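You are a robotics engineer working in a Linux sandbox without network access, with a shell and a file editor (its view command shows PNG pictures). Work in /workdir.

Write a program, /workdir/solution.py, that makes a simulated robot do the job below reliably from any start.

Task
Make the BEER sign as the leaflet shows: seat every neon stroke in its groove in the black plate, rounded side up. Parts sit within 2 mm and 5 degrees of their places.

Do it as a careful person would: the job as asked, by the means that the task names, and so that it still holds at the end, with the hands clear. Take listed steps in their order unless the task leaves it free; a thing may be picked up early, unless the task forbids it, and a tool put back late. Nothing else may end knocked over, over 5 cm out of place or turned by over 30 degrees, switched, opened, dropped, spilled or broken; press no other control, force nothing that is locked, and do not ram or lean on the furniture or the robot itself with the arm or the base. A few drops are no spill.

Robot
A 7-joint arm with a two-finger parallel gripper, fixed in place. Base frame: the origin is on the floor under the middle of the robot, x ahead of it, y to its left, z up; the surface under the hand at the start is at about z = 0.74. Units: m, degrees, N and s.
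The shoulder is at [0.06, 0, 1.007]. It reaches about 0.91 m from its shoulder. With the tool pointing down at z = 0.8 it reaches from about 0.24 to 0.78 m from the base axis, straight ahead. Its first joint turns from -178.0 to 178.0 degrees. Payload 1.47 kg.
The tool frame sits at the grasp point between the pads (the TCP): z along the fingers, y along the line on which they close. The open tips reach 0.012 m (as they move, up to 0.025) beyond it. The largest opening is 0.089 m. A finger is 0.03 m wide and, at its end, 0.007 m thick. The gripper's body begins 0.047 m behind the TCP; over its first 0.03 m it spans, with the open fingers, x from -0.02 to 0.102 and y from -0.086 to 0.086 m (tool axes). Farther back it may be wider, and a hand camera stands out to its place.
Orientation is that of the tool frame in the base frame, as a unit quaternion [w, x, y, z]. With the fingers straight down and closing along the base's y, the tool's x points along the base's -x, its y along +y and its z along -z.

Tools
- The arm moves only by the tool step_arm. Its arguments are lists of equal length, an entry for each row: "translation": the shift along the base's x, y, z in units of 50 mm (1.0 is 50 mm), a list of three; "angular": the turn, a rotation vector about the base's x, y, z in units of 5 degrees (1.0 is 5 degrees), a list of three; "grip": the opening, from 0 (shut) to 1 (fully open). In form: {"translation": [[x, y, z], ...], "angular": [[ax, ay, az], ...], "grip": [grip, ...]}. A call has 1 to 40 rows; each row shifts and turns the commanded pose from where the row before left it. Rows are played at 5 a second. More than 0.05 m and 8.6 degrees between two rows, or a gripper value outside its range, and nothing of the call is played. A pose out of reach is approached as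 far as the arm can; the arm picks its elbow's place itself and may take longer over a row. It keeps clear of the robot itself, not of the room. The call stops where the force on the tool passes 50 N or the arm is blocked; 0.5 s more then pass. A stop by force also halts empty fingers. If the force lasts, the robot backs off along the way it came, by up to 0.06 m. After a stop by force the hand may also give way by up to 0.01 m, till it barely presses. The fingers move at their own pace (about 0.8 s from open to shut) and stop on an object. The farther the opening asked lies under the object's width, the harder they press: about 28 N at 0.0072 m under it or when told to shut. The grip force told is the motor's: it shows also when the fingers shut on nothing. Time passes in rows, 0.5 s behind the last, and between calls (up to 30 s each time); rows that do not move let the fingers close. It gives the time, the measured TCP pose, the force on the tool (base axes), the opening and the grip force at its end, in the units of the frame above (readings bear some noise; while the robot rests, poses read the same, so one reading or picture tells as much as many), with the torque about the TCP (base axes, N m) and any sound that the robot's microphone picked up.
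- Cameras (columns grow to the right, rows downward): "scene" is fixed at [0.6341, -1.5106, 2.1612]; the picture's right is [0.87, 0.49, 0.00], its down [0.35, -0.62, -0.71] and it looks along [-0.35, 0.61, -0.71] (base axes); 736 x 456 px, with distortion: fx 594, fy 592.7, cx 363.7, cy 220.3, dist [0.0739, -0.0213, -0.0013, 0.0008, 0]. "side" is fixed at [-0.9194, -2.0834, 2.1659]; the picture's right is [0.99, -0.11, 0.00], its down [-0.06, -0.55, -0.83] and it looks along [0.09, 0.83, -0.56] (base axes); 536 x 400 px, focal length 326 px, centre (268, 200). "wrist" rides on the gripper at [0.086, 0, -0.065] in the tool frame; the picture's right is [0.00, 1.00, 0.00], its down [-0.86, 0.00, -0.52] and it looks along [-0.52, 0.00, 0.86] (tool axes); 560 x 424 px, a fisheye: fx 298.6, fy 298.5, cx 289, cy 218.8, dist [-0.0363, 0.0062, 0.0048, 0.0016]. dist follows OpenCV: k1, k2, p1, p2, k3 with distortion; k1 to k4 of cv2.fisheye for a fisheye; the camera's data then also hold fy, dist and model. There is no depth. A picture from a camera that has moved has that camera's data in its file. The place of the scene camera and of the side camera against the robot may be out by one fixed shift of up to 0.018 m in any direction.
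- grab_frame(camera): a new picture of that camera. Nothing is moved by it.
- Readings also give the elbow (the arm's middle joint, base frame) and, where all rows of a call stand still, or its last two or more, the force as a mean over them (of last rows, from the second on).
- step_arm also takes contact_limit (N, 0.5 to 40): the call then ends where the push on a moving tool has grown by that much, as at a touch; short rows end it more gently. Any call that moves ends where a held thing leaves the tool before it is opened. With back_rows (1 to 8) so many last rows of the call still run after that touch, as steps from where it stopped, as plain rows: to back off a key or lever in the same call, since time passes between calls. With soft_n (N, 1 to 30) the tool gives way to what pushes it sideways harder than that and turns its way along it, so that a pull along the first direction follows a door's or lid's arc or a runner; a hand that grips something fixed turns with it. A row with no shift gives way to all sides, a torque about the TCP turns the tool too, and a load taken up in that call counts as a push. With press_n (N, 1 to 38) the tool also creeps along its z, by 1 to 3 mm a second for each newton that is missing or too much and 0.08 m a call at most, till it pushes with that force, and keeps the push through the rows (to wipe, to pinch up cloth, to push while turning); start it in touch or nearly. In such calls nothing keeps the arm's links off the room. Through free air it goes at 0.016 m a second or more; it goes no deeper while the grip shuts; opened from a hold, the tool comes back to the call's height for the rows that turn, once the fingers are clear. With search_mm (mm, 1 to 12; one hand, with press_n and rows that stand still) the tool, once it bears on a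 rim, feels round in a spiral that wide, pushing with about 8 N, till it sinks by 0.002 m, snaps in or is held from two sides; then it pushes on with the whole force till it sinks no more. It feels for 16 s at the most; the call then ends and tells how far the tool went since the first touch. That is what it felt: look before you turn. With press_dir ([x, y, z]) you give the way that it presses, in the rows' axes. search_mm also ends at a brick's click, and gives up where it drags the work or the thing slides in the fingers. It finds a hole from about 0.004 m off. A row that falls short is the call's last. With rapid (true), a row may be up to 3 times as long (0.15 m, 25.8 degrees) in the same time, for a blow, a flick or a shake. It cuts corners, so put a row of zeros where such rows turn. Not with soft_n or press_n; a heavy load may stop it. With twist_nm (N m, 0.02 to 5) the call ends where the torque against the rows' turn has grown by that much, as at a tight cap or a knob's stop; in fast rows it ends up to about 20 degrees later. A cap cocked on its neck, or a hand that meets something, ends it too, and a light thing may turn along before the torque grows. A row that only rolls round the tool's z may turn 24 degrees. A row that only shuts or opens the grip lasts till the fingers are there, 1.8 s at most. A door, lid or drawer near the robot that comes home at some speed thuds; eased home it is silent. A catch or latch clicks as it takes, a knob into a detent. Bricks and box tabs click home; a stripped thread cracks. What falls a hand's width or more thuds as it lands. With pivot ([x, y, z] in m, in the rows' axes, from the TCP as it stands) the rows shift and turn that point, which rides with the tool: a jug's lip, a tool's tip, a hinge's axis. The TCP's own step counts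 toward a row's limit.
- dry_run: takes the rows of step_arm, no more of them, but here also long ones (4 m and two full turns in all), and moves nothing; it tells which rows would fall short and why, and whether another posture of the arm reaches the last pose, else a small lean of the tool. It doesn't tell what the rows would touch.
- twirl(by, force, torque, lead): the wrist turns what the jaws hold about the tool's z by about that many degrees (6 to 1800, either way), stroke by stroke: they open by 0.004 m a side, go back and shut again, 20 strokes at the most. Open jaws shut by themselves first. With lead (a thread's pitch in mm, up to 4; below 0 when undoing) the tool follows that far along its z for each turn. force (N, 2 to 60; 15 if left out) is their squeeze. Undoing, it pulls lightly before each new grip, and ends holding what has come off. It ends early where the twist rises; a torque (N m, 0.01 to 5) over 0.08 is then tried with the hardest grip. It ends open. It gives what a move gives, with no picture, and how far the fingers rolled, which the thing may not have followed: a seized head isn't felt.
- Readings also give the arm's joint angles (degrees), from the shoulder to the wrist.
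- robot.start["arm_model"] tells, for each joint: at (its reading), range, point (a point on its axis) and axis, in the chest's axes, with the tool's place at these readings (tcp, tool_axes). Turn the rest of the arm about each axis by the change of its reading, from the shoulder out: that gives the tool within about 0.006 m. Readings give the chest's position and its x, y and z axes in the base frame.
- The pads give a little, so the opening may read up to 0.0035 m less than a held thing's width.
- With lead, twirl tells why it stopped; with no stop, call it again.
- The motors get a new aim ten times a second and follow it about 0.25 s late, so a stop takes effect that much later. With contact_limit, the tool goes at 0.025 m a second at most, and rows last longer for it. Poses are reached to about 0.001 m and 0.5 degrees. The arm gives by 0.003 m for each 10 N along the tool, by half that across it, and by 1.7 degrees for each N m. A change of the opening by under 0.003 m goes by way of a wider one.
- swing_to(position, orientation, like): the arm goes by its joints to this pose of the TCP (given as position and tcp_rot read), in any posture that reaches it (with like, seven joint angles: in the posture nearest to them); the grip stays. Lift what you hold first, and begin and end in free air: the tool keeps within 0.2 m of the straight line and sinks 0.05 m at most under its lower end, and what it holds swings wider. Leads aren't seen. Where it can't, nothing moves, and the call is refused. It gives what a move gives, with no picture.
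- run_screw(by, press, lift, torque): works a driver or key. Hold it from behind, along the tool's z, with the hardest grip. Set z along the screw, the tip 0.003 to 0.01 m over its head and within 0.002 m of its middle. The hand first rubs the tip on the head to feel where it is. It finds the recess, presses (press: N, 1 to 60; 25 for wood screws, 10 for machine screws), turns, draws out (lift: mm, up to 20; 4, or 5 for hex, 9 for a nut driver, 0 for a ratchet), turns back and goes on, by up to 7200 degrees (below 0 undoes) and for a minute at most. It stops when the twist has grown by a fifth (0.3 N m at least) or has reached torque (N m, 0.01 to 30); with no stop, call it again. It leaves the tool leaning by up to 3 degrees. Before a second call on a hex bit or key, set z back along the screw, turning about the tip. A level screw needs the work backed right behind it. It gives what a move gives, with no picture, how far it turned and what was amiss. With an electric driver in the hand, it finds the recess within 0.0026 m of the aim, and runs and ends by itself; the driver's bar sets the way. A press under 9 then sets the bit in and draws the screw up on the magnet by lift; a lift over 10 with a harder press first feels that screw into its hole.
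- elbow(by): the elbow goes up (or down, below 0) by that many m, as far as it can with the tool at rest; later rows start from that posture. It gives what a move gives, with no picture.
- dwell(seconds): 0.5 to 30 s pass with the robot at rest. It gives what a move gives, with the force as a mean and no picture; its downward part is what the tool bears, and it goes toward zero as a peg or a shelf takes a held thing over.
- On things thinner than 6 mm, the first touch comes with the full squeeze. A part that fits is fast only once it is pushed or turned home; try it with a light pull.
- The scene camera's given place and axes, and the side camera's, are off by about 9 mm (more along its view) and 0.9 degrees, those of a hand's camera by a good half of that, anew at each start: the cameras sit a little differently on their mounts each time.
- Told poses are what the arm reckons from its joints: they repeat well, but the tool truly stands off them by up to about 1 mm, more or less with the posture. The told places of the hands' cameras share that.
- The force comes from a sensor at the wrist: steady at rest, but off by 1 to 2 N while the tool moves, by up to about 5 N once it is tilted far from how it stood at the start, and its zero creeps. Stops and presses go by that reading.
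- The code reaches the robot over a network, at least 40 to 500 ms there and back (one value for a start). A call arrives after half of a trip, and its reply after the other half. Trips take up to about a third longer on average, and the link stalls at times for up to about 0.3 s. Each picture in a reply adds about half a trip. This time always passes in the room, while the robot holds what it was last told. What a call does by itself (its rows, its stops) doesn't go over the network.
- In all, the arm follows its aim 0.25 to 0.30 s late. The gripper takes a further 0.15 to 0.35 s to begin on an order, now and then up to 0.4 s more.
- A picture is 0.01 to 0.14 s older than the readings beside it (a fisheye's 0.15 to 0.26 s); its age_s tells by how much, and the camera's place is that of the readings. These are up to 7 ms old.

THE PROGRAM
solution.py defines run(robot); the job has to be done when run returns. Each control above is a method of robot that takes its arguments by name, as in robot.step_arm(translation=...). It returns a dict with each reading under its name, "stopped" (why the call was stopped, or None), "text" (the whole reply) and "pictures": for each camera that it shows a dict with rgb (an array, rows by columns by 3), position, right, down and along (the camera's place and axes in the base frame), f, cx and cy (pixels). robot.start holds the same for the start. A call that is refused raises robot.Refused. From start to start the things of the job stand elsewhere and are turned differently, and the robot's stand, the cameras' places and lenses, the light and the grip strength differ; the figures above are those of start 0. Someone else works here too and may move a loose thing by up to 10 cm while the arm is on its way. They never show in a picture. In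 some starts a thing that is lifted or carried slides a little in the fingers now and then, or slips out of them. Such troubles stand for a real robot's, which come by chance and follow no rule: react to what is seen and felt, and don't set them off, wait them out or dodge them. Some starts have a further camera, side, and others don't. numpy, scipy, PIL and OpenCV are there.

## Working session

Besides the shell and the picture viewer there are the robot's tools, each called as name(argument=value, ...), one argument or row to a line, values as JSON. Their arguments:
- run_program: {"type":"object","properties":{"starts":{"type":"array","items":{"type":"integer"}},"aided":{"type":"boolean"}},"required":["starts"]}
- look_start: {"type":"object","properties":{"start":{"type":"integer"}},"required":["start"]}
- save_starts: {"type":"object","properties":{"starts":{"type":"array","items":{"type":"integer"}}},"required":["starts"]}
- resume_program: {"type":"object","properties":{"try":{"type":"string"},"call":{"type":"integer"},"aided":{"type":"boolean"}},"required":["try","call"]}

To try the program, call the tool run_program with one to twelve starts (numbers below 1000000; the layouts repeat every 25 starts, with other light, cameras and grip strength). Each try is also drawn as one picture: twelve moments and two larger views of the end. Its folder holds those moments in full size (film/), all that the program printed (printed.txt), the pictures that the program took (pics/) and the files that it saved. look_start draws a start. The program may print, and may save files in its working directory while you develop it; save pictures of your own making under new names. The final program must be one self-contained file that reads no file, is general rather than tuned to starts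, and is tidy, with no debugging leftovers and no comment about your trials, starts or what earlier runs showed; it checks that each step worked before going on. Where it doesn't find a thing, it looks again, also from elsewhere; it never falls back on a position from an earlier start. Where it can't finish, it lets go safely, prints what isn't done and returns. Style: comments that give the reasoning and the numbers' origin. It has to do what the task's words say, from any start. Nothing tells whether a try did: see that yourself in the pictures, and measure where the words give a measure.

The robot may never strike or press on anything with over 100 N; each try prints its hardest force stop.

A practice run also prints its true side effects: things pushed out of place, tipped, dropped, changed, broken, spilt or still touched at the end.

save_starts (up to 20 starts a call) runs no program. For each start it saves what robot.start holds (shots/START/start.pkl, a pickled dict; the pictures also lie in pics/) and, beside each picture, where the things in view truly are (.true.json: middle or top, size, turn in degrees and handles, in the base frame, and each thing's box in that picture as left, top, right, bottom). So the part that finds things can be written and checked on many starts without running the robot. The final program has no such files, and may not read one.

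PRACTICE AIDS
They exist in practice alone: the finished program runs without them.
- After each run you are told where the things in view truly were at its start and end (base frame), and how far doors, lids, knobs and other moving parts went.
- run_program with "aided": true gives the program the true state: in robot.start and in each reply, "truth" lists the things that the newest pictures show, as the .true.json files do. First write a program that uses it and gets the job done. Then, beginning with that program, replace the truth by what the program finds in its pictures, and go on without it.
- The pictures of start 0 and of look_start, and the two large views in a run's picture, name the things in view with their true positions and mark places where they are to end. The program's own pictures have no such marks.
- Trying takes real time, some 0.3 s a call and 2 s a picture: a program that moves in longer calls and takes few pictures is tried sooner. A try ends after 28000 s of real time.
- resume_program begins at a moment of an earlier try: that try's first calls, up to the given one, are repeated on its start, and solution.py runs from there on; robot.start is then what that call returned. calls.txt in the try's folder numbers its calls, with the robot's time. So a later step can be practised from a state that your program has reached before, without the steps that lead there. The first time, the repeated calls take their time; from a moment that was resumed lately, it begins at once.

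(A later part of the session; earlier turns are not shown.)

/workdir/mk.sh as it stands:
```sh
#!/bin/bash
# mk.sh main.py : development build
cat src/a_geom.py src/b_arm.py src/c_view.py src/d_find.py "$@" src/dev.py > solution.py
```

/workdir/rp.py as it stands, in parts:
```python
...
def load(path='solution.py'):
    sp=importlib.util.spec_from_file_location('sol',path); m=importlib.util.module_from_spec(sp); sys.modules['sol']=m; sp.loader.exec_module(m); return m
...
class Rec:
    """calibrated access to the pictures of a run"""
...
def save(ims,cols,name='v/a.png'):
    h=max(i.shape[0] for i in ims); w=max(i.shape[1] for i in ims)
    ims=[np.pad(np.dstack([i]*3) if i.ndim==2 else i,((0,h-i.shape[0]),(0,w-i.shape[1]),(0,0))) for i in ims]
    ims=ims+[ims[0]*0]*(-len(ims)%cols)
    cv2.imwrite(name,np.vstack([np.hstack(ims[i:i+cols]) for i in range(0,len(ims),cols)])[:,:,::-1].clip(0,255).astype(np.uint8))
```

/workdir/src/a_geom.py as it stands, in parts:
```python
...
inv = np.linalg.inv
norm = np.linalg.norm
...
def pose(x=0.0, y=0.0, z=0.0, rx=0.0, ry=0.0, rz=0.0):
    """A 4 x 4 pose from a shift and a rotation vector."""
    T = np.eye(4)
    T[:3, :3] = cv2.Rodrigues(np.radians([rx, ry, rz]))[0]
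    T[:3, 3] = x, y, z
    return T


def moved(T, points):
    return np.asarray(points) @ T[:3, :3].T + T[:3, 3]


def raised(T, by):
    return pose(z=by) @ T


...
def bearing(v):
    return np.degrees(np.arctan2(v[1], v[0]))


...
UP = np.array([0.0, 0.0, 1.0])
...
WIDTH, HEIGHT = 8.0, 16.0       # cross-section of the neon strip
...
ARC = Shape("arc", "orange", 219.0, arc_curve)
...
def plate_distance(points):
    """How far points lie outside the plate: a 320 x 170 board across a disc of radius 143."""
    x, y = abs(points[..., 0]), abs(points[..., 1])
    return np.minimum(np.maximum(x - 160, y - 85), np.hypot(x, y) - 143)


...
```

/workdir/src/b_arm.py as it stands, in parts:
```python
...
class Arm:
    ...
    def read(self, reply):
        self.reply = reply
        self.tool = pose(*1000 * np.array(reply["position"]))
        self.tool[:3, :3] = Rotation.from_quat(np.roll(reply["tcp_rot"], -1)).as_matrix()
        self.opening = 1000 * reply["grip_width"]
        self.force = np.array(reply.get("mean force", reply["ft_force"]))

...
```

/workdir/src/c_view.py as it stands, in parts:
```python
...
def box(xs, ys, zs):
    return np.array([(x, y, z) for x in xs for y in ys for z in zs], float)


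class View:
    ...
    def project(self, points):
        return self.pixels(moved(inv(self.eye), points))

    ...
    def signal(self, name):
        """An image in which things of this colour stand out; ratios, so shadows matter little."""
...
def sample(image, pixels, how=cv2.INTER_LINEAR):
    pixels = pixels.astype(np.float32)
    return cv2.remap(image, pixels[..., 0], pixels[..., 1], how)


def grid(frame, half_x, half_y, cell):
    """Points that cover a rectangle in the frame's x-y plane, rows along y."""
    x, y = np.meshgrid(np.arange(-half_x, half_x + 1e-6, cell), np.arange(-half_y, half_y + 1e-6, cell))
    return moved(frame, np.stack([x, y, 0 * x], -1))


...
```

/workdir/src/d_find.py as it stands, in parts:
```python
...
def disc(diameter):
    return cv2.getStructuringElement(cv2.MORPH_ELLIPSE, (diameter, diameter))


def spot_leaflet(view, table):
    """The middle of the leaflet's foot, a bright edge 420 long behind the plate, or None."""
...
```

View /workdir/v/a.png

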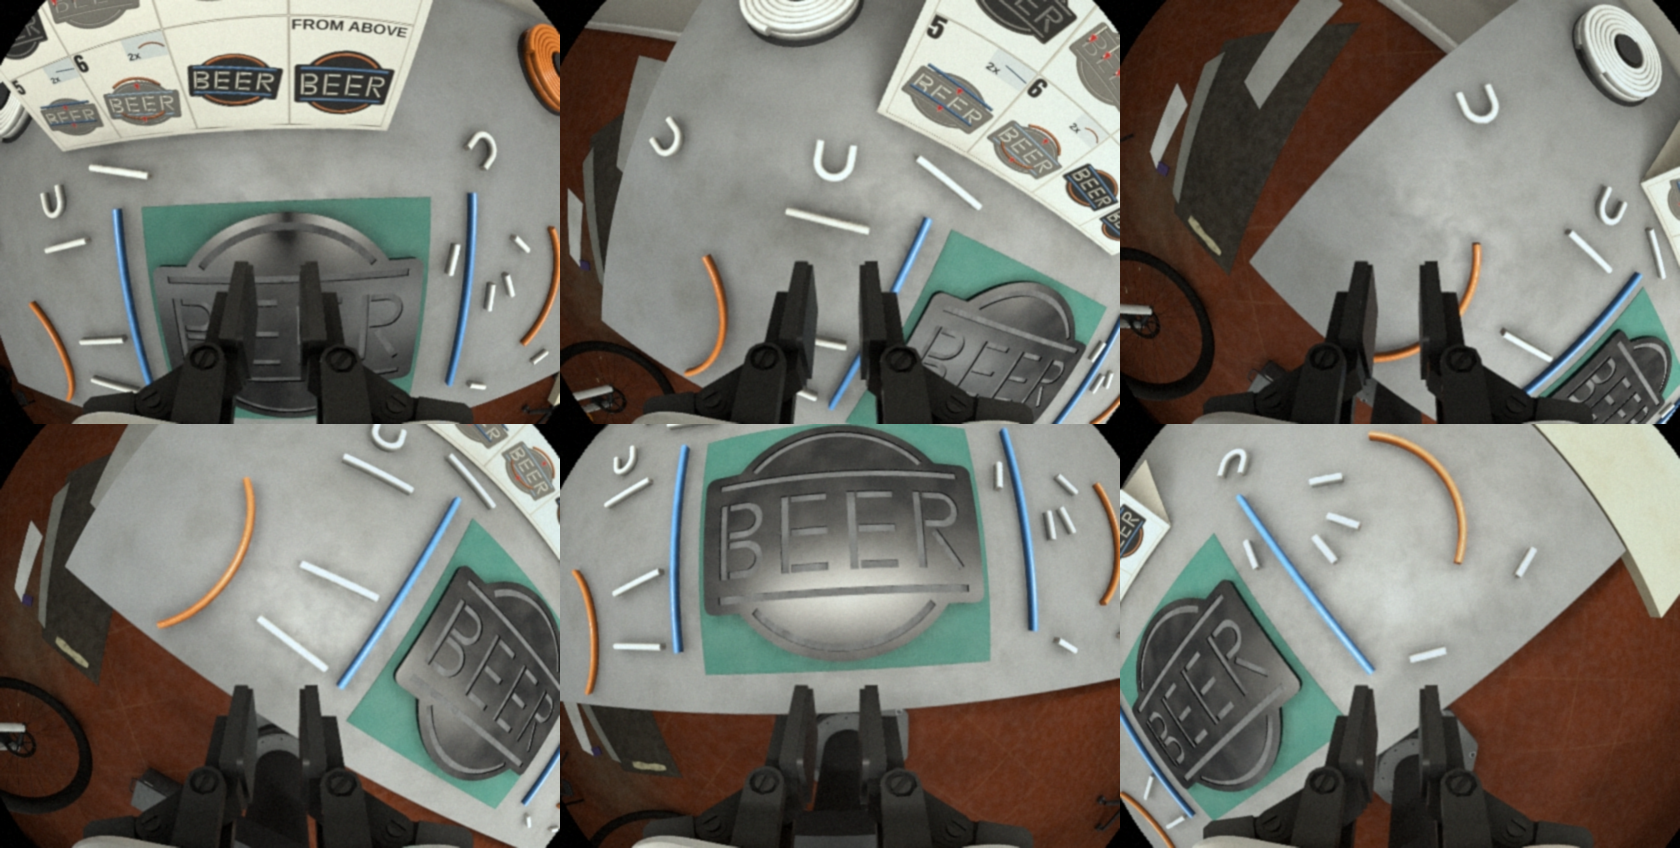

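View /workdir/start0/pics/000_scene.png

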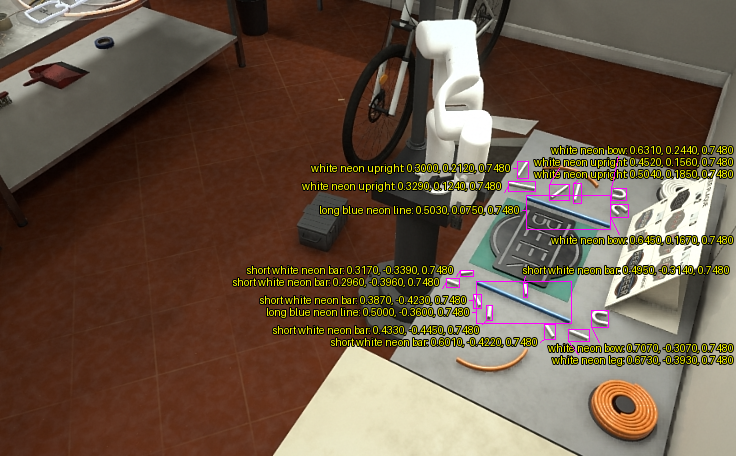

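```bash
cd /workdir && cat > t6.py <<'EOF'
from rp import *
import time
S=load(); globals().update({k:v for k,v in vars(S).items() if not k.startswith('__')})
def top_view(views, frame, half_x, half_y, leaflet):
    points = grid(frame, half_x, half_y, 1.0)
    total = np.full(points.shape[:2], 1e-12, np.float32)
    rises = {c: 0*total for c in ("white","blue","orange")}
    rgb=np.zeros(points.shape,np.float32)
    for view in views:
        at = view.project(points)
        seen = sample(view.clear, at, cv2.INTER_NEAREST)
        eye = view.eye[:3,3]
        e=moved(inv(leaflet),eye); f=min(1,0.9*e[2]/270)
        cs=moved(inv(frame)@leaflet,np.r_[box((-216,216),(-3,180),(0,)),box((-216,216),(150*f-3,180-20*f),(270*f,))])
        e=moved(inv(frame),eye)
        sh=e[:2]+(cs[:,:2]-e[:2])*(e[2]/(e[2]-cs[:,2:]))+[half_x,half_y]
        cv2.fillConvexPoly(seen,cv2.convexHull(sh.astype(np.int32)),0)
        d=norm(points-eye,axis=2)
        w=(np.minimum(cv2.distanceTransform(seen,cv2.DIST_L2,3)-3,12).clip(0)/12*(e[2]/d)**4*(300/d)**2).astype(np.float32)
        w*= e[2]/d>0.55
        total+=w
        rgb+=sample(view.rgb,at)*w[...,None]
        for c in rises:
            level=cv2.GaussianBlur(sample(view.signal(c),at),(0,0),1.0)
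            ground=cv2.morphologyEx(level,cv2.MORPH_CLOSE,disc(5)); ground[cv2.erode(seen,disc(5))==0]=1e3
            ground=cv2.morphologyEx(ground,cv2.MORPH_OPEN,disc(27))
            rises[c]+=w*(level-ground).clip(0)
    return points,{c:r/total for c,r in rises.items()},total,rgb/total[...,None]
if __name__=='__main__':
  out=[]
  for d in (4,9,12):
    R=Rec(S,f'007_start{d}'); table=S.raised(R.plate,-12)
    V=[R.view(i) for i in R.ids[7:]]
    L=S.spot_leaflet(V[0],table); t0=time.time()
    p,r,w,rgb=top_view(V,table@pose(0,90,13),620,310,L); print(time.time()-t0)
    a=np.dstack([r['white']*5+r['orange']*2,r['white']*5,r['white']*5+r['blue']*2])
    out+=[cv2.resize(x[::-1],None,fx=.7,fy=.7,interpolation=cv2.INTER_AREA) for x in(rgb,a)]
  save(out,2)
EOF
python3 t6.py
```

```text
3.141070604324341
3.0446064472198486
3.0254576206207275
```

View /workdir/v/a.png

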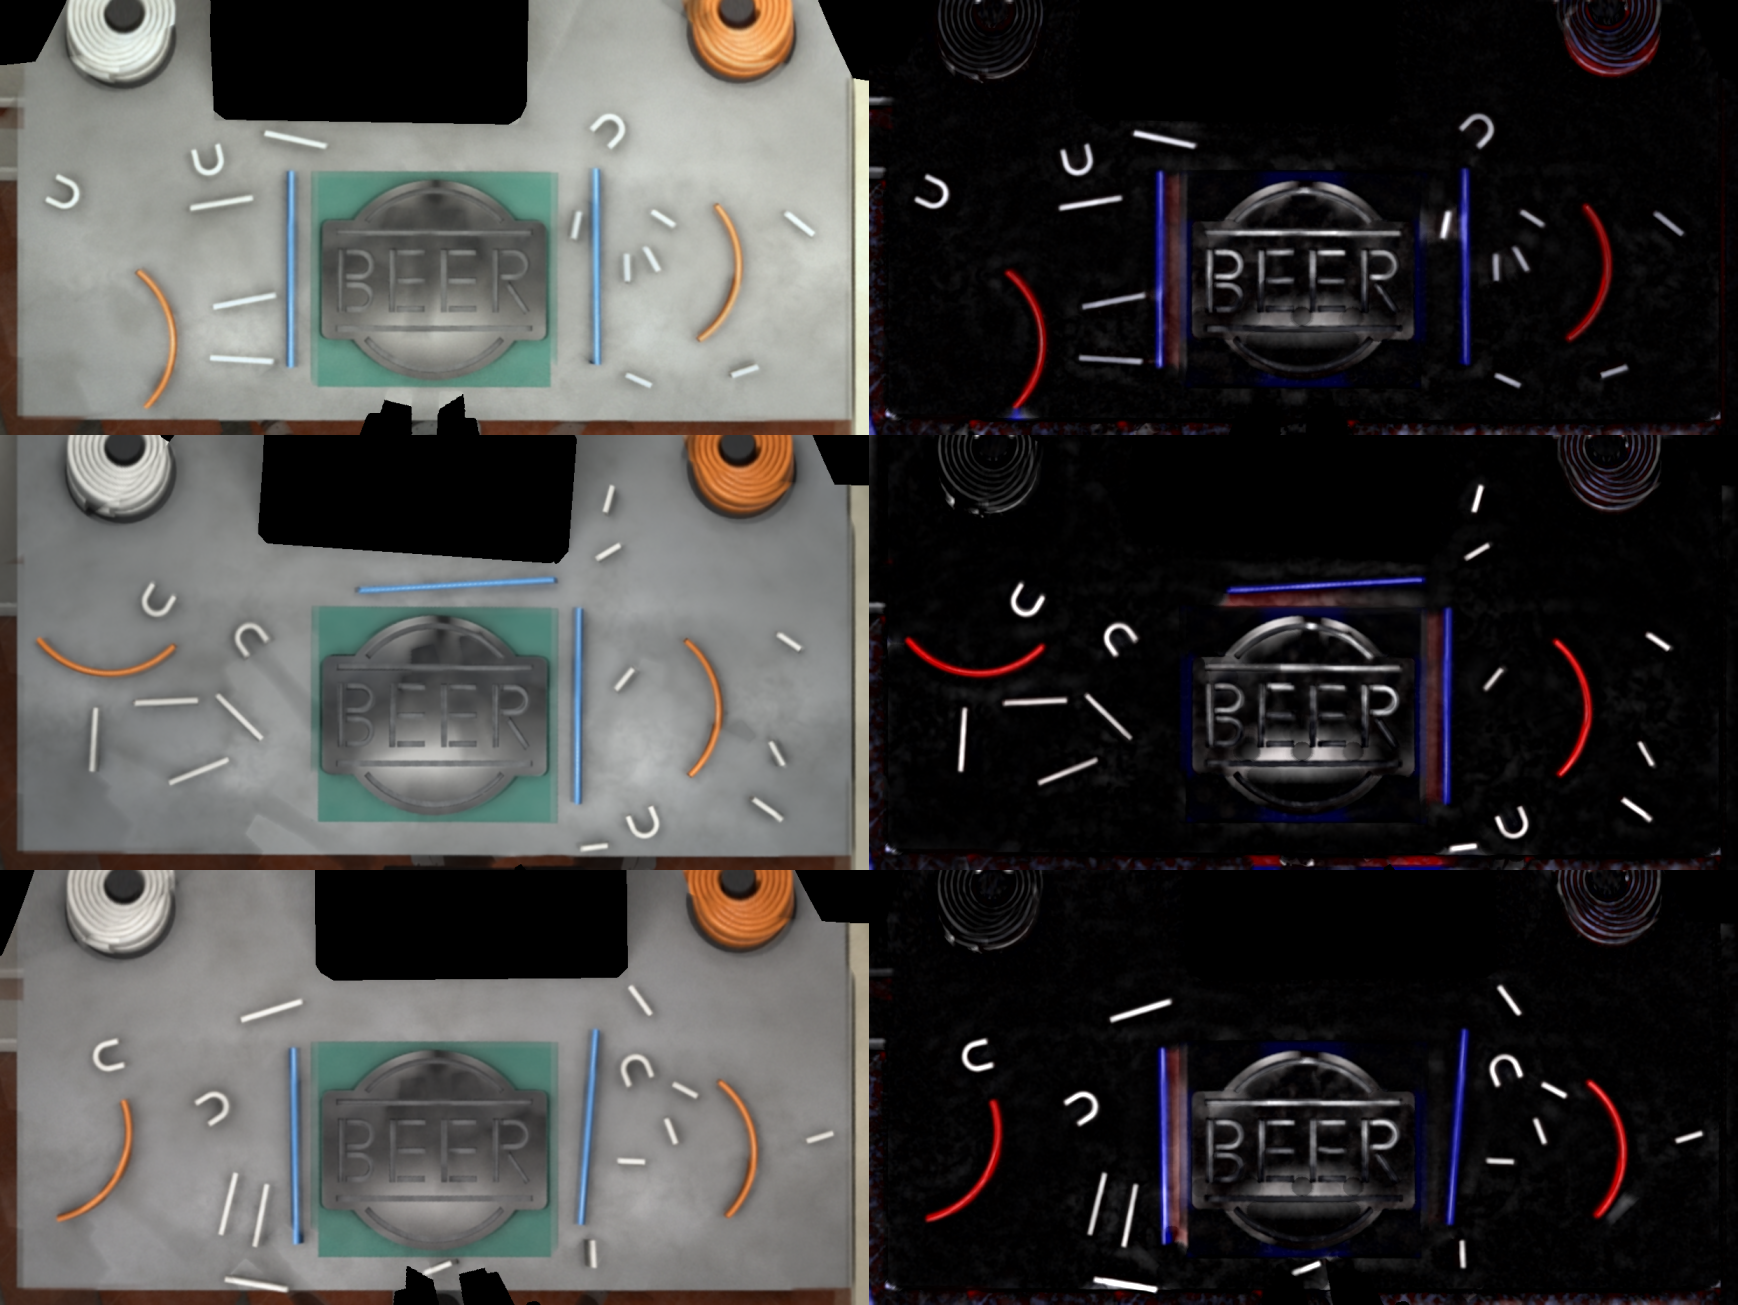

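```bash
cd /workdir && cat > src/d_find.py <<'EOF'


# ---------------------------------------------------------------------------
# Finding the leaflet and the loose strokes
# ---------------------------------------------------------------------------

# The leaflet stands like a tent: half its width, how far back its ridge and its rear foot
# are, and its height.
LEAFLET_HALF, LEAFLET_RIDGE, LEAFLET_DEPTH, LEAFLET_HEIGHT = 212.0, 150.0, 180.0, 268.0


def disc(diameter):
    return cv2.getStructuringElement(cv2.MORPH_ELLIPSE, (diameter, diameter))


def spot_leaflet(view, table):
    """How plainly a bright edge 420 long shows behind the plate, and the pose of its middle."""
    best = (0.0, None)
    for turn in np.arange(-20, 20.1, 0.5):
        points = grid(table @ pose(0, 270, 4, rz=turn), 400, 130, 2.0)
        at = view.project(points)
        bright = cv2.blur(sample(view.signal("white"), at), (3, 3))
        seen = cv2.erode(sample(view.clear, at, cv2.INTER_NEAREST), disc(9))
        step = np.clip(np.roll(bright, -2, 0) - np.roll(bright, 2, 0), -10, 40) * seen
        step[:3] = step[-3:] = 0
        score = cv2.blur(step, (211, 1), borderType=cv2.BORDER_CONSTANT)
        if score.max() > best[0]:
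            best = (score.max(), pose(*points.reshape(-1, 3)[score.argmax()] - 4 * UP,
                                      rz=bearing(table[:3, 0]) + turn))
    return best


def table_distance(points):
    """How far points (plate axes) lie beyond the sides or the front edge of the 1200 wide table."""
    return np.maximum(abs(points[..., 0]) - 600, -203 - points[..., 1])


class TopView:
    """Pictures joined into one map of the table, sharp at the height of the strokes' round tops."""

    HALF = np.array([630, 320])

    def __init__(self, views, table, leaflet):
        self.frame = table @ pose(0, 90, 12)
        self.points = grid(self.frame, *self.HALF, 1.0)
        self.local = moved(inv(table), self.points)
        self.cover, rgb = 1e-9, 0.0
        for view in views:
            at, eye = view.project(self.points), view.eye[:3, 3]
            seen = sample(view.clear, at, cv2.INTER_NEAREST)
            cv2.fillConvexPoly(seen, self.hidden_by(leaflet, eye), 0)
            # Steep sights count most, as they show little of the flanks; seams are faded.
            steep = (eye[2] - self.frame[2, 3]) / norm(self.points - eye, axis=2)
            fade = np.clip(cv2.distanceTransform(seen, cv2.DIST_L2, 3) - 2, 0, 30) / 30
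            weight = fade * np.maximum(steep ** 6 - 0.02, 0)
            self.cover = self.cover + weight
            rgb = rgb + weight[..., None] * sample(view.rgb, at)
        self.rgb = cv2.GaussianBlur((rgb / self.cover[..., None]).astype(np.float32), (0, 0), 0.8)

    def hidden_by(self, leaflet, eye):
        """The outline of what the leaflet hides from this eye."""
        eye = moved(inv(self.frame), eye)
        share, sides = min(1.0, 0.9 * eye[2] / LEAFLET_HEIGHT), (-LEAFLET_HALF - 3, LEAFLET_HALF + 3)
        corners = moved(inv(self.frame) @ leaflet, np.r_[
            box(sides, (-2, LEAFLET_DEPTH), (0,)),
            box(sides, (share * LEAFLET_RIDGE, LEAFLET_DEPTH), (share * LEAFLET_HEIGHT,))])
        shade = eye[:2] + (corners[:, :2] - eye[:2]) * eye[2] / (eye[2] - corners[:, 2:])
        return cv2.convexHull((shade + self.HALF).astype(np.int32))

    def masks(self):
        """For each colour, the cells that a stroke of it may cover."""
        r, g, b = np.moveaxis(100 * np.log(self.rgb + 25), 2, 0)
        valid = (self.cover > 1e-4) & (table_distance(self.local) < 25)
        valid = cv2.erode(valid.astype(np.uint8), disc(5)) > 0
        # The grey table is the commonest thing, so its tint is the camera's colour cast.
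        warm, green = r - b - np.median((r - b)[valid]), g - b - np.median((g - b)[valid])
        grey = valid & (abs(warm) < 22) & (abs(green - warm) < 15)
        bright = (r + g + b) / 3
        bare = (grey & (plate_distance(self.local) > 15) & (table_distance(self.local) < -12))
        bare = bare.astype(np.float32)
        level = ((cv2.blur(bright * bare, (81, 81)) + 0.01 * np.median(bright[bare > 0]))
                 / (cv2.blur(bare, (81, 81)) + 0.01))
        # The ground is what is left when things under 27 wide are taken away. On the mat
        # and the plate a white stroke still has to be as light as the table around.
        ground = np.maximum(cv2.morphologyEx(np.where(valid, bright, level), cv2.MORPH_OPEN, disc(27)),
                            level - 8)
        rise = (bright - ground) * grey
        # Each patch is cut at half of its own height, which gives its true ends.
        return {"white": (rise > 10) & (rise > 0.55 * cv2.dilate(rise, disc(21))),
                "blue": valid & (warm < -30) & (green < -10),
                "orange": valid & (warm > 35) & (r > level - 20)}

    def patches(self, seated):
        """Each patch as (colour, its points), leaving out the (shape, pose) pairs in seated."""
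        known = np.zeros(self.cover.shape, np.uint8)
        for shape, place in seated:
            line = moved(inv(self.frame) @ place, shape.line)[:, :2] + self.HALF
            cv2.polylines(known, [np.rint(line).astype(np.int32)], False, 1, 11)
        for colour, mask in self.masks().items():
            mask = cv2.morphologyEx((mask & (known == 0)).astype(np.uint8), cv2.MORPH_OPEN, disc(3))
            count, labels, stats, _ = cv2.connectedComponentsWithStats(mask)
            for label in range(1, count):
                if 120 < stats[label, cv2.CC_STAT_AREA] < 7000:
                    yield colour, self.points[labels == label]


def lay_over(shape, patch):
    """The level pose in which a shape best covers a patch, and how badly it does."""
    middle = patch[:, :2].mean(0)
    spots = patch[::len(patch) // 300 + 1, :2] - middle
    line = (shape.line - shape.middle)[:, :2]
    patch_tree, core_tree = cKDTree(patch[:, :2] - middle), cKDTree(line[8:-8])

    def miss(turn):
        R = pose(rz=turn)[:2, :2]
        outside = np.maximum(core_tree.query(spots @ R)[0] - WIDTH / 2, 0)
        return np.sqrt(np.mean(outside ** 2) + np.mean(patch_tree.query(line[::3] @ R.T)[0] ** 2))

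    axis = bearing(np.linalg.eigh(np.cov(patch[:, :2].T))[1][:, 1])
    turns = [axis] if shape.straight else [axis, axis + 180] if shape is ARC else range(0, 360, 5)
    turn = min(turns, key=miss)
    return pose(*middle, 0, rz=turn) @ pose(*-shape.middle), miss(turn)
EOF
./mk.sh src/x1.py
cat > t4.py <<'EOF'
from rp import *
import time
S=load(); out=[]
for d in (1,4,6,9,12,7):
    R=Rec(S,f'007_start{d}'); table=S.raised(R.plate,-12)
    V=[R.view(i) for i in R.ids[7:]]; t0=time.time()
    tv=S.TopView(V,table,S.spot_leaflet(V[0],table)[1]); im=tv.rgb.copy(); res={}
    for col,pts in tv.patches([]):
        ms=sorted((S.lay_over(s,pts)[1],s.name) for s in S.SHAPES if s.colour==col)
        res.setdefault(ms[0][1],[]).append(round(float(ms[0][0]),1))
        q=(S.moved(S.inv(tv.frame),pts)[:,:2]+tv.HALF).round().astype(int); im[q[:,1],q[:,0]]=(0,255,0) if ms[0][0]<1.5 else (255,0,0)
    print(d,{k:sorted(v) for k,v in sorted(res.items())},round(time.time()-t0,1))
    out.append(cv2.resize(im[::-1],None,fx=.6,fy=.6,interpolation=cv2.INTER_AREA))
save(out,2)
EOF
python3 t4.py
```

```text
1 {'arc': [0.6, 0.9], 'bar': [0.4, 0.4, 0.4, 0.5, 0.5, 0.8, 1.1, 1.3, 2.4], 'bow': [0.4, 0.4, 0.4], 'leg': [0.4, 1.3, 1.6, 1.7, 1.8, 2.2, 2.8, 3.4, 4.1], 'line': [0.6, 0.7], 'upright': [0.4, 0.4, 0.4, 0.4, 3.4, 4.8, 6.2, 7.4, 8.3]} 1.9
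4 {'arc': [0.6, 0.8], 'bar': [0.4, 0.4, 0.4, 0.5, 0.5, 0.5, 0.7, 1.0], 'bow': [0.4, 0.4, 0.4], 'leg': [0.4, 0.9, 0.9, 1.0, 1.1, 1.2, 1.6, 2.0, 2.2, 2.4], 'line': [0.7, 0.7], 'upright': [0.4, 0.4, 0.4, 0.4, 2.4, 3.6, 19.2]} 1.9
6 {'arc': [0.7, 0.7], 'bar': [0.4, 0.4, 0.4, 0.4, 0.4, 0.5, 0.5, 0.6, 0.7, 0.8, 0.9, 0.9, 1.0, 2.2, 2.5, 4.7], 'bow': [0.4, 0.4, 0.5], 'leg': [0.4, 0.5, 1.5, 1.5, 1.6, 2.1, 2.3, 3.9, 4.3], 'line': [0.5, 0.8], 'upright': [0.4, 0.4, 0.4, 0.4, 3.1, 3.8, 3.8, 8.0]} 2.2
9 {'arc': [0.6, 0.8], 'bar': [0.4, 0.4, 0.4, 0.5, 0.5, 0.5, 0.8, 1.2, 1.6, 2.5, 2.9, 4.6, 4.9], 'bow': [0.4, 0.4, 0.5], 'leg': [0.4, 1.2, 1.3, 2.0, 2.6, 3.0, 3.7], 'line': [0.4, 1.1], 'upright': [0.4, 0.4, 0.4, 0.4, 1.2, 3.4, 3.7, 3.8, 3.9, 3.9, 7.2, 13.4, 40.6]} 1.9
12 {'arc': [0.8, 1.1], 'bar': [0.4, 0.4, 0.4, 0.4, 0.5, 0.5, 1.1, 1.1, 1.3, 2.0], 'bow': [0.4, 0.4, 0.4], 'leg': [0.4, 0.8, 1.4, 1.9, 2.3, 3.0, 3.2], 'line': [0.8, 0.8], 'upright': [0.4, 0.4, 0.4, 0.4, 2.4, 2.6, 4.0, 4.2, 4.3, 6.2, 6.2]} 1.8
7 {'arc': [0.8, 0.8], 'bar': [0.4, 0.4, 0.4, 0.4, 0.4, 0.5, 1.1, 1.2, 1.2], 'bow': [0.4, 0.4, 0.4], 'leg': [0.4, 1.1, 1.7, 1.9, 2.5, 2.8, 3.3, 3.9, 4.2, 4.4], 'line': [0.8, 0.8], 'upright': [0.4, 0.4, 0.4, 0.4, 2.8, 4.5, 4.6, 5.1, 5.4, 34.7]} 1.8
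```

View /workdir/v/a.png

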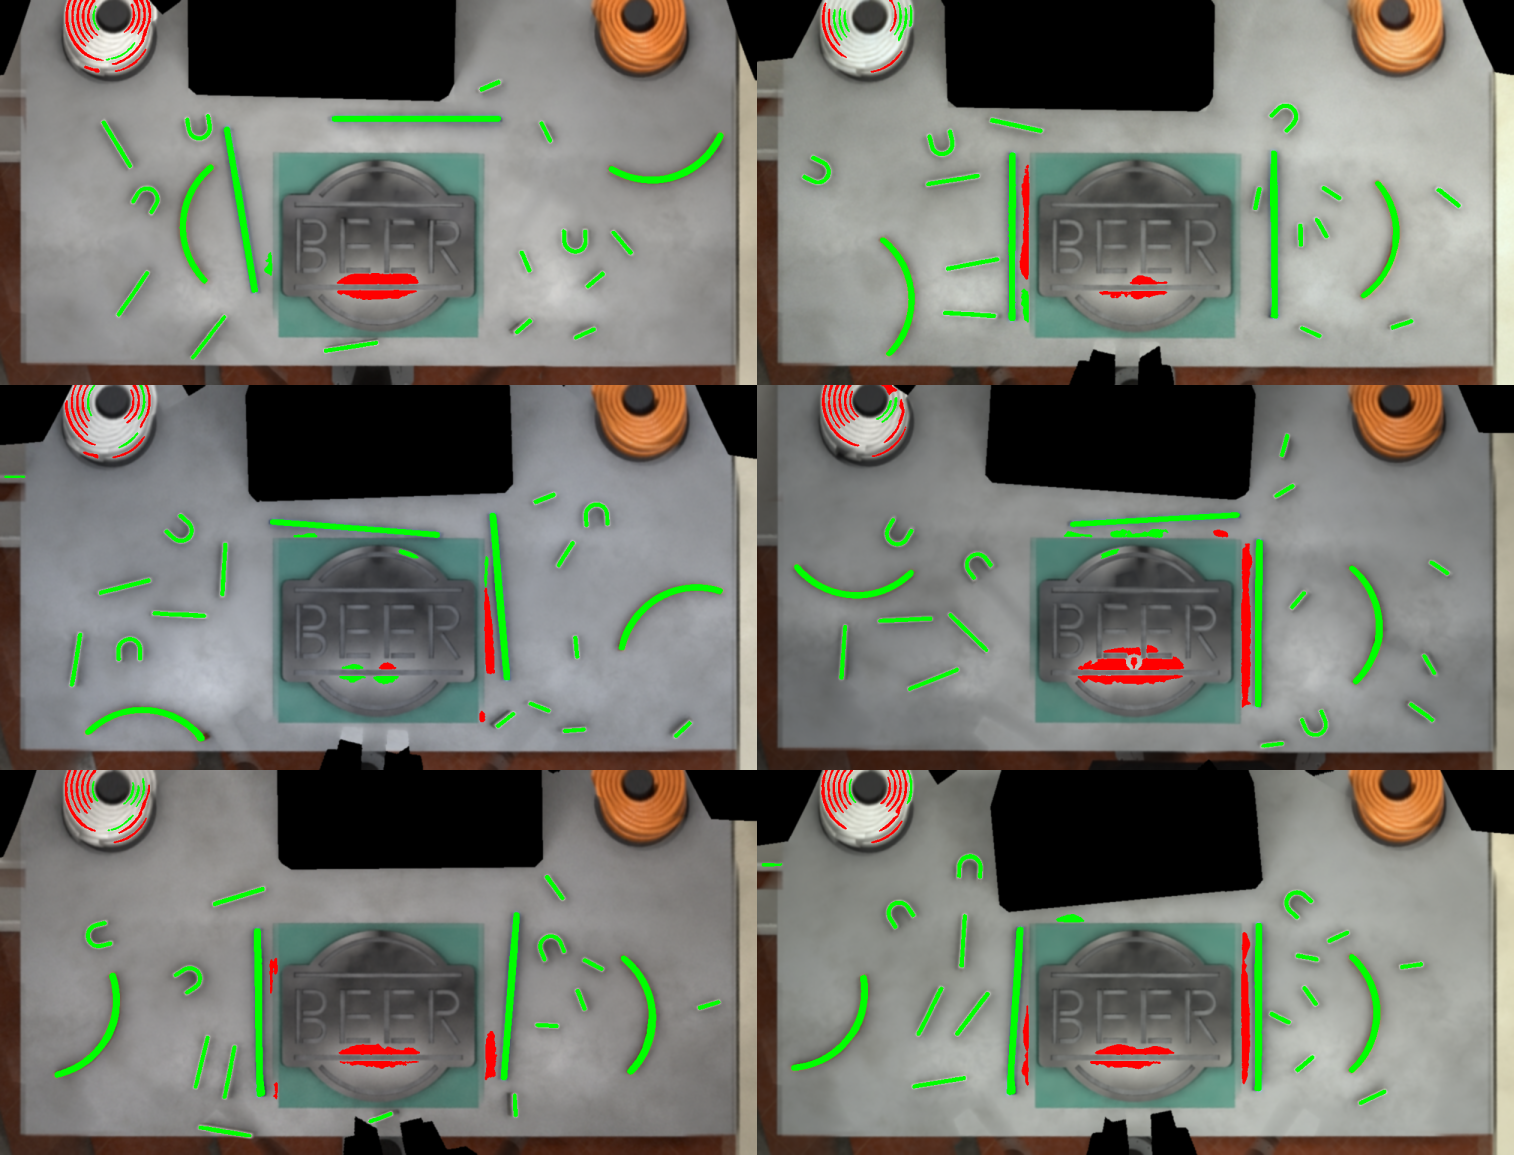

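```bash
cd /workdir && python3 - <<'EOF'
s=open('src/d_find.py').read()
a=s.index('    def masks(self):'); b=s.index('def lay_over')
s=s[:a]+'''    def coloured(self):
        """For each colour, the cells that neon strip of it may cover."""
        r, g, b = np.moveaxis(100 * np.log(self.rgb + 25), 2, 0)
        valid = ~grown((self.cover < 1e-4) | (table_distance(self.local) > 25), 5)
        # The grey table is the commonest thing, so its tint is the camera's colour cast.
        warm, green = r - b - np.median((r - b)[valid]), g - b - np.median((g - b)[valid])
        grey = valid & (abs(warm) < 22) & (abs(green - warm) < 15)
        bright, on_plate = (r + g + b) / 3, plate_distance(self.local) < 0
        bare = (grey & (plate_distance(self.local) > 15) & (table_distance(self.local) < -12))
        bare = bare.astype(np.float32)
        level = ((cv2.blur(bright * bare, (81, 81)) + 0.01 * np.median(bright[bare > 0]))
                 / (cv2.blur(bare, (81, 81)) + 0.01))
        # The ground is what is left when things under 27 wide are taken away. On the black
        # plate a white stroke stands out far more than a gleam does.
        ground = cv2.morphologyEx(np.where(grown(~grey, 11), level, bright), cv2.MORPH_OPEN, disc(27))
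        rise = (bright - np.maximum(ground + 25 * on_plate, level - 8)) * grey
        # Each patch is cut at half of its own height, which gives its true ends.
        return {"white": (rise > 10) & (rise > 0.55 * cv2.dilate(rise, disc(21))),
                "blue": valid & (warm < -30) & (green < -10),
                "orange": valid & (warm > 35) & (r > level - 20)}

    def reels(self):
        """The cells where strip lies coiled up: broader than any strokes side by side."""
        coils = [cv2.blur(self.masks[colour].astype(np.float32), (61, 61)) > share
                 for colour, share in (("white", 0.3), ("orange", 0.5))]
        return grown((coils[0] | coils[1]) & (self.local[..., 1] > 300), 61)

    def patches(self, seated):
        """Each patch as (colour, its points), leaving out the reels and the seated strokes."""
        known = self.reels().astype(np.uint8)
        for shape, place in seated:
            line = moved(inv(self.frame) @ place, shape.line)[:, :2] + self.HALF
            cv2.polylines(known, [np.rint(line).astype(np.int32)], False, 1, 11)
        for colour, mask in self.masks.items():
            mask = cv2.morphologyEx((mask & (known == 0)).astype(np.uint8), cv2.MORPH_OPEN, disc(3))
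            count, labels, stats, _ = cv2.connectedComponentsWithStats(mask)
            for label in range(1, count):
                if stats[label, cv2.CC_STAT_AREA] > 120:
                    own = labels == label
                    if table_distance(self.local[own].mean(0)) < 0:
                        yield colour, self.points[own]


'''+s[b:]
s=s.replace('''(0, 0), 0.8)

    def hidden_by''','''(0, 0), 0.8)
        self.masks = self.coloured()

    def hidden_by''')
s=s.replace('''def spot_leaflet''','''def grown(mask, diameter):
    return cv2.dilate(mask.astype(np.uint8), disc(diameter)) > 0


def spot_leaflet''')
open('src/d_find.py','w').write(s)
s=open('t4.py').read().replace("res={}","res={}; im[tv.reels()]*=0.5")
open('t4.py','w').write(s)
EOF
./mk.sh src/x1.py; python3 t4.py; cat shots/0/pics/*scene.true.json | python3 -c "
import json,sys
d=json.load(sys.stdin); print(d if not isinstance(d,list) else d[0])" | cut -c1-600; grep -h -o '"name": "[^"]*"' shots/*/pics/*.true.json | sort | uniq -c
```

```text
1 {'arc': [0.6, 0.9], 'bar': [0.4, 0.4, 0.4, 0.5, 0.5, 0.8, 2.1, 2.4], 'bow': [0.4, 0.4, 0.4], 'leg': [0.4, 1.3, 2.2], 'line': [0.6, 0.7], 'upright': [0.4, 0.4, 0.4, 0.4, 3.6]} 1.9
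4 {'arc': [0.6, 0.8], 'bar': [0.4, 0.4, 0.4, 0.5, 0.5, 0.5, 0.7], 'bow': [0.4, 0.4, 0.4], 'leg': [0.4, 1.0, 1.2, 1.6, 2.0], 'line': [0.7, 0.7], 'upright': [0.4, 0.4, 0.4, 0.4]} 1.8
6 {'arc': [0.7, 0.7], 'bar': [0.4, 0.4, 0.4, 0.4, 0.4, 0.5, 0.5, 1.1, 2.5, 3.2], 'bow': [0.4, 0.4, 0.5], 'leg': [0.4, 2.1], 'line': [0.5, 0.8], 'upright': [0.4, 0.4, 0.4, 0.4, 2.0]} 1.9
9 {'arc': [0.6, 0.8], 'bar': [0.4, 0.4, 0.4, 0.5, 0.5, 0.5, 0.8, 0.9, 1.5, 1.8, 1.8, 3.2], 'bow': [0.4, 0.4, 0.5], 'leg': [0.4, 2.2], 'line': [0.4, 1.1], 'upright': [0.4, 0.4, 0.4, 0.4, 3.9, 4.1]} 2.1
12 {'arc': [0.8, 1.1], 'bar': [0.4, 0.4, 0.4, 0.4, 0.5, 0.5, 1.1, 1.1], 'bow': [0.4, 0.4, 0.4], 'leg': [0.4, 0.8, 1.4, 3.0], 'line': [0.8, 0.8], 'upright': [0.4, 0.4, 0.4, 0.4, 2.6]} 1.7
7 {'arc': [0.8, 0.8], 'bar': [0.4, 0.4, 0.4, 0.4, 0.4, 0.4, 0.5, 2.6], 'bow': [0.4, 0.4, 0.4], 'leg': [0.4, 1.9, 2.5], 'line': [0.8, 0.8], 'upright': [0.4, 0.4, 0.4, 0.4]} 2.0
{'time_s': 0.0, 'things': [{'name': 'white neon upright', 'centre': [0.329, 0.124, 0.748], 'size': [0.09, 0.008, 0.016], 'yaw': -169.0, 'tilt': 0, 'foot_top_z': [0.74, 0.756], 'box': [508, 181, 535, 191]}, {'name': 'white neon upright', 'centre': [0.504, 0.185, 0.748], 'size': [0.09, 0.008, 0.016], 'yaw': -83.0, 'tilt': 0, 'foot_top_z': [0.74, 0.756], 'box': [573, 183, 581, 203]}, {'name': 'white neon upright', 'centre': [0.3, 0.212, 0.748], 'size': [0.09, 0.008, 0.016], 'yaw': 88.0, 'tilt': 0, 'foot_top_z': [0.74, 0.756], 'box': [517, 161, 528, 178]}, {'name': 'white neon upright', 'centre': 
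     90 "name": "long blue neon line"
      6 "name": "orange neon arc"
    264 "name": "short white neon bar"
    135 "name": "white neon bow"
     45 "name": "white neon leg"
    180 "name": "white neon upright"
```

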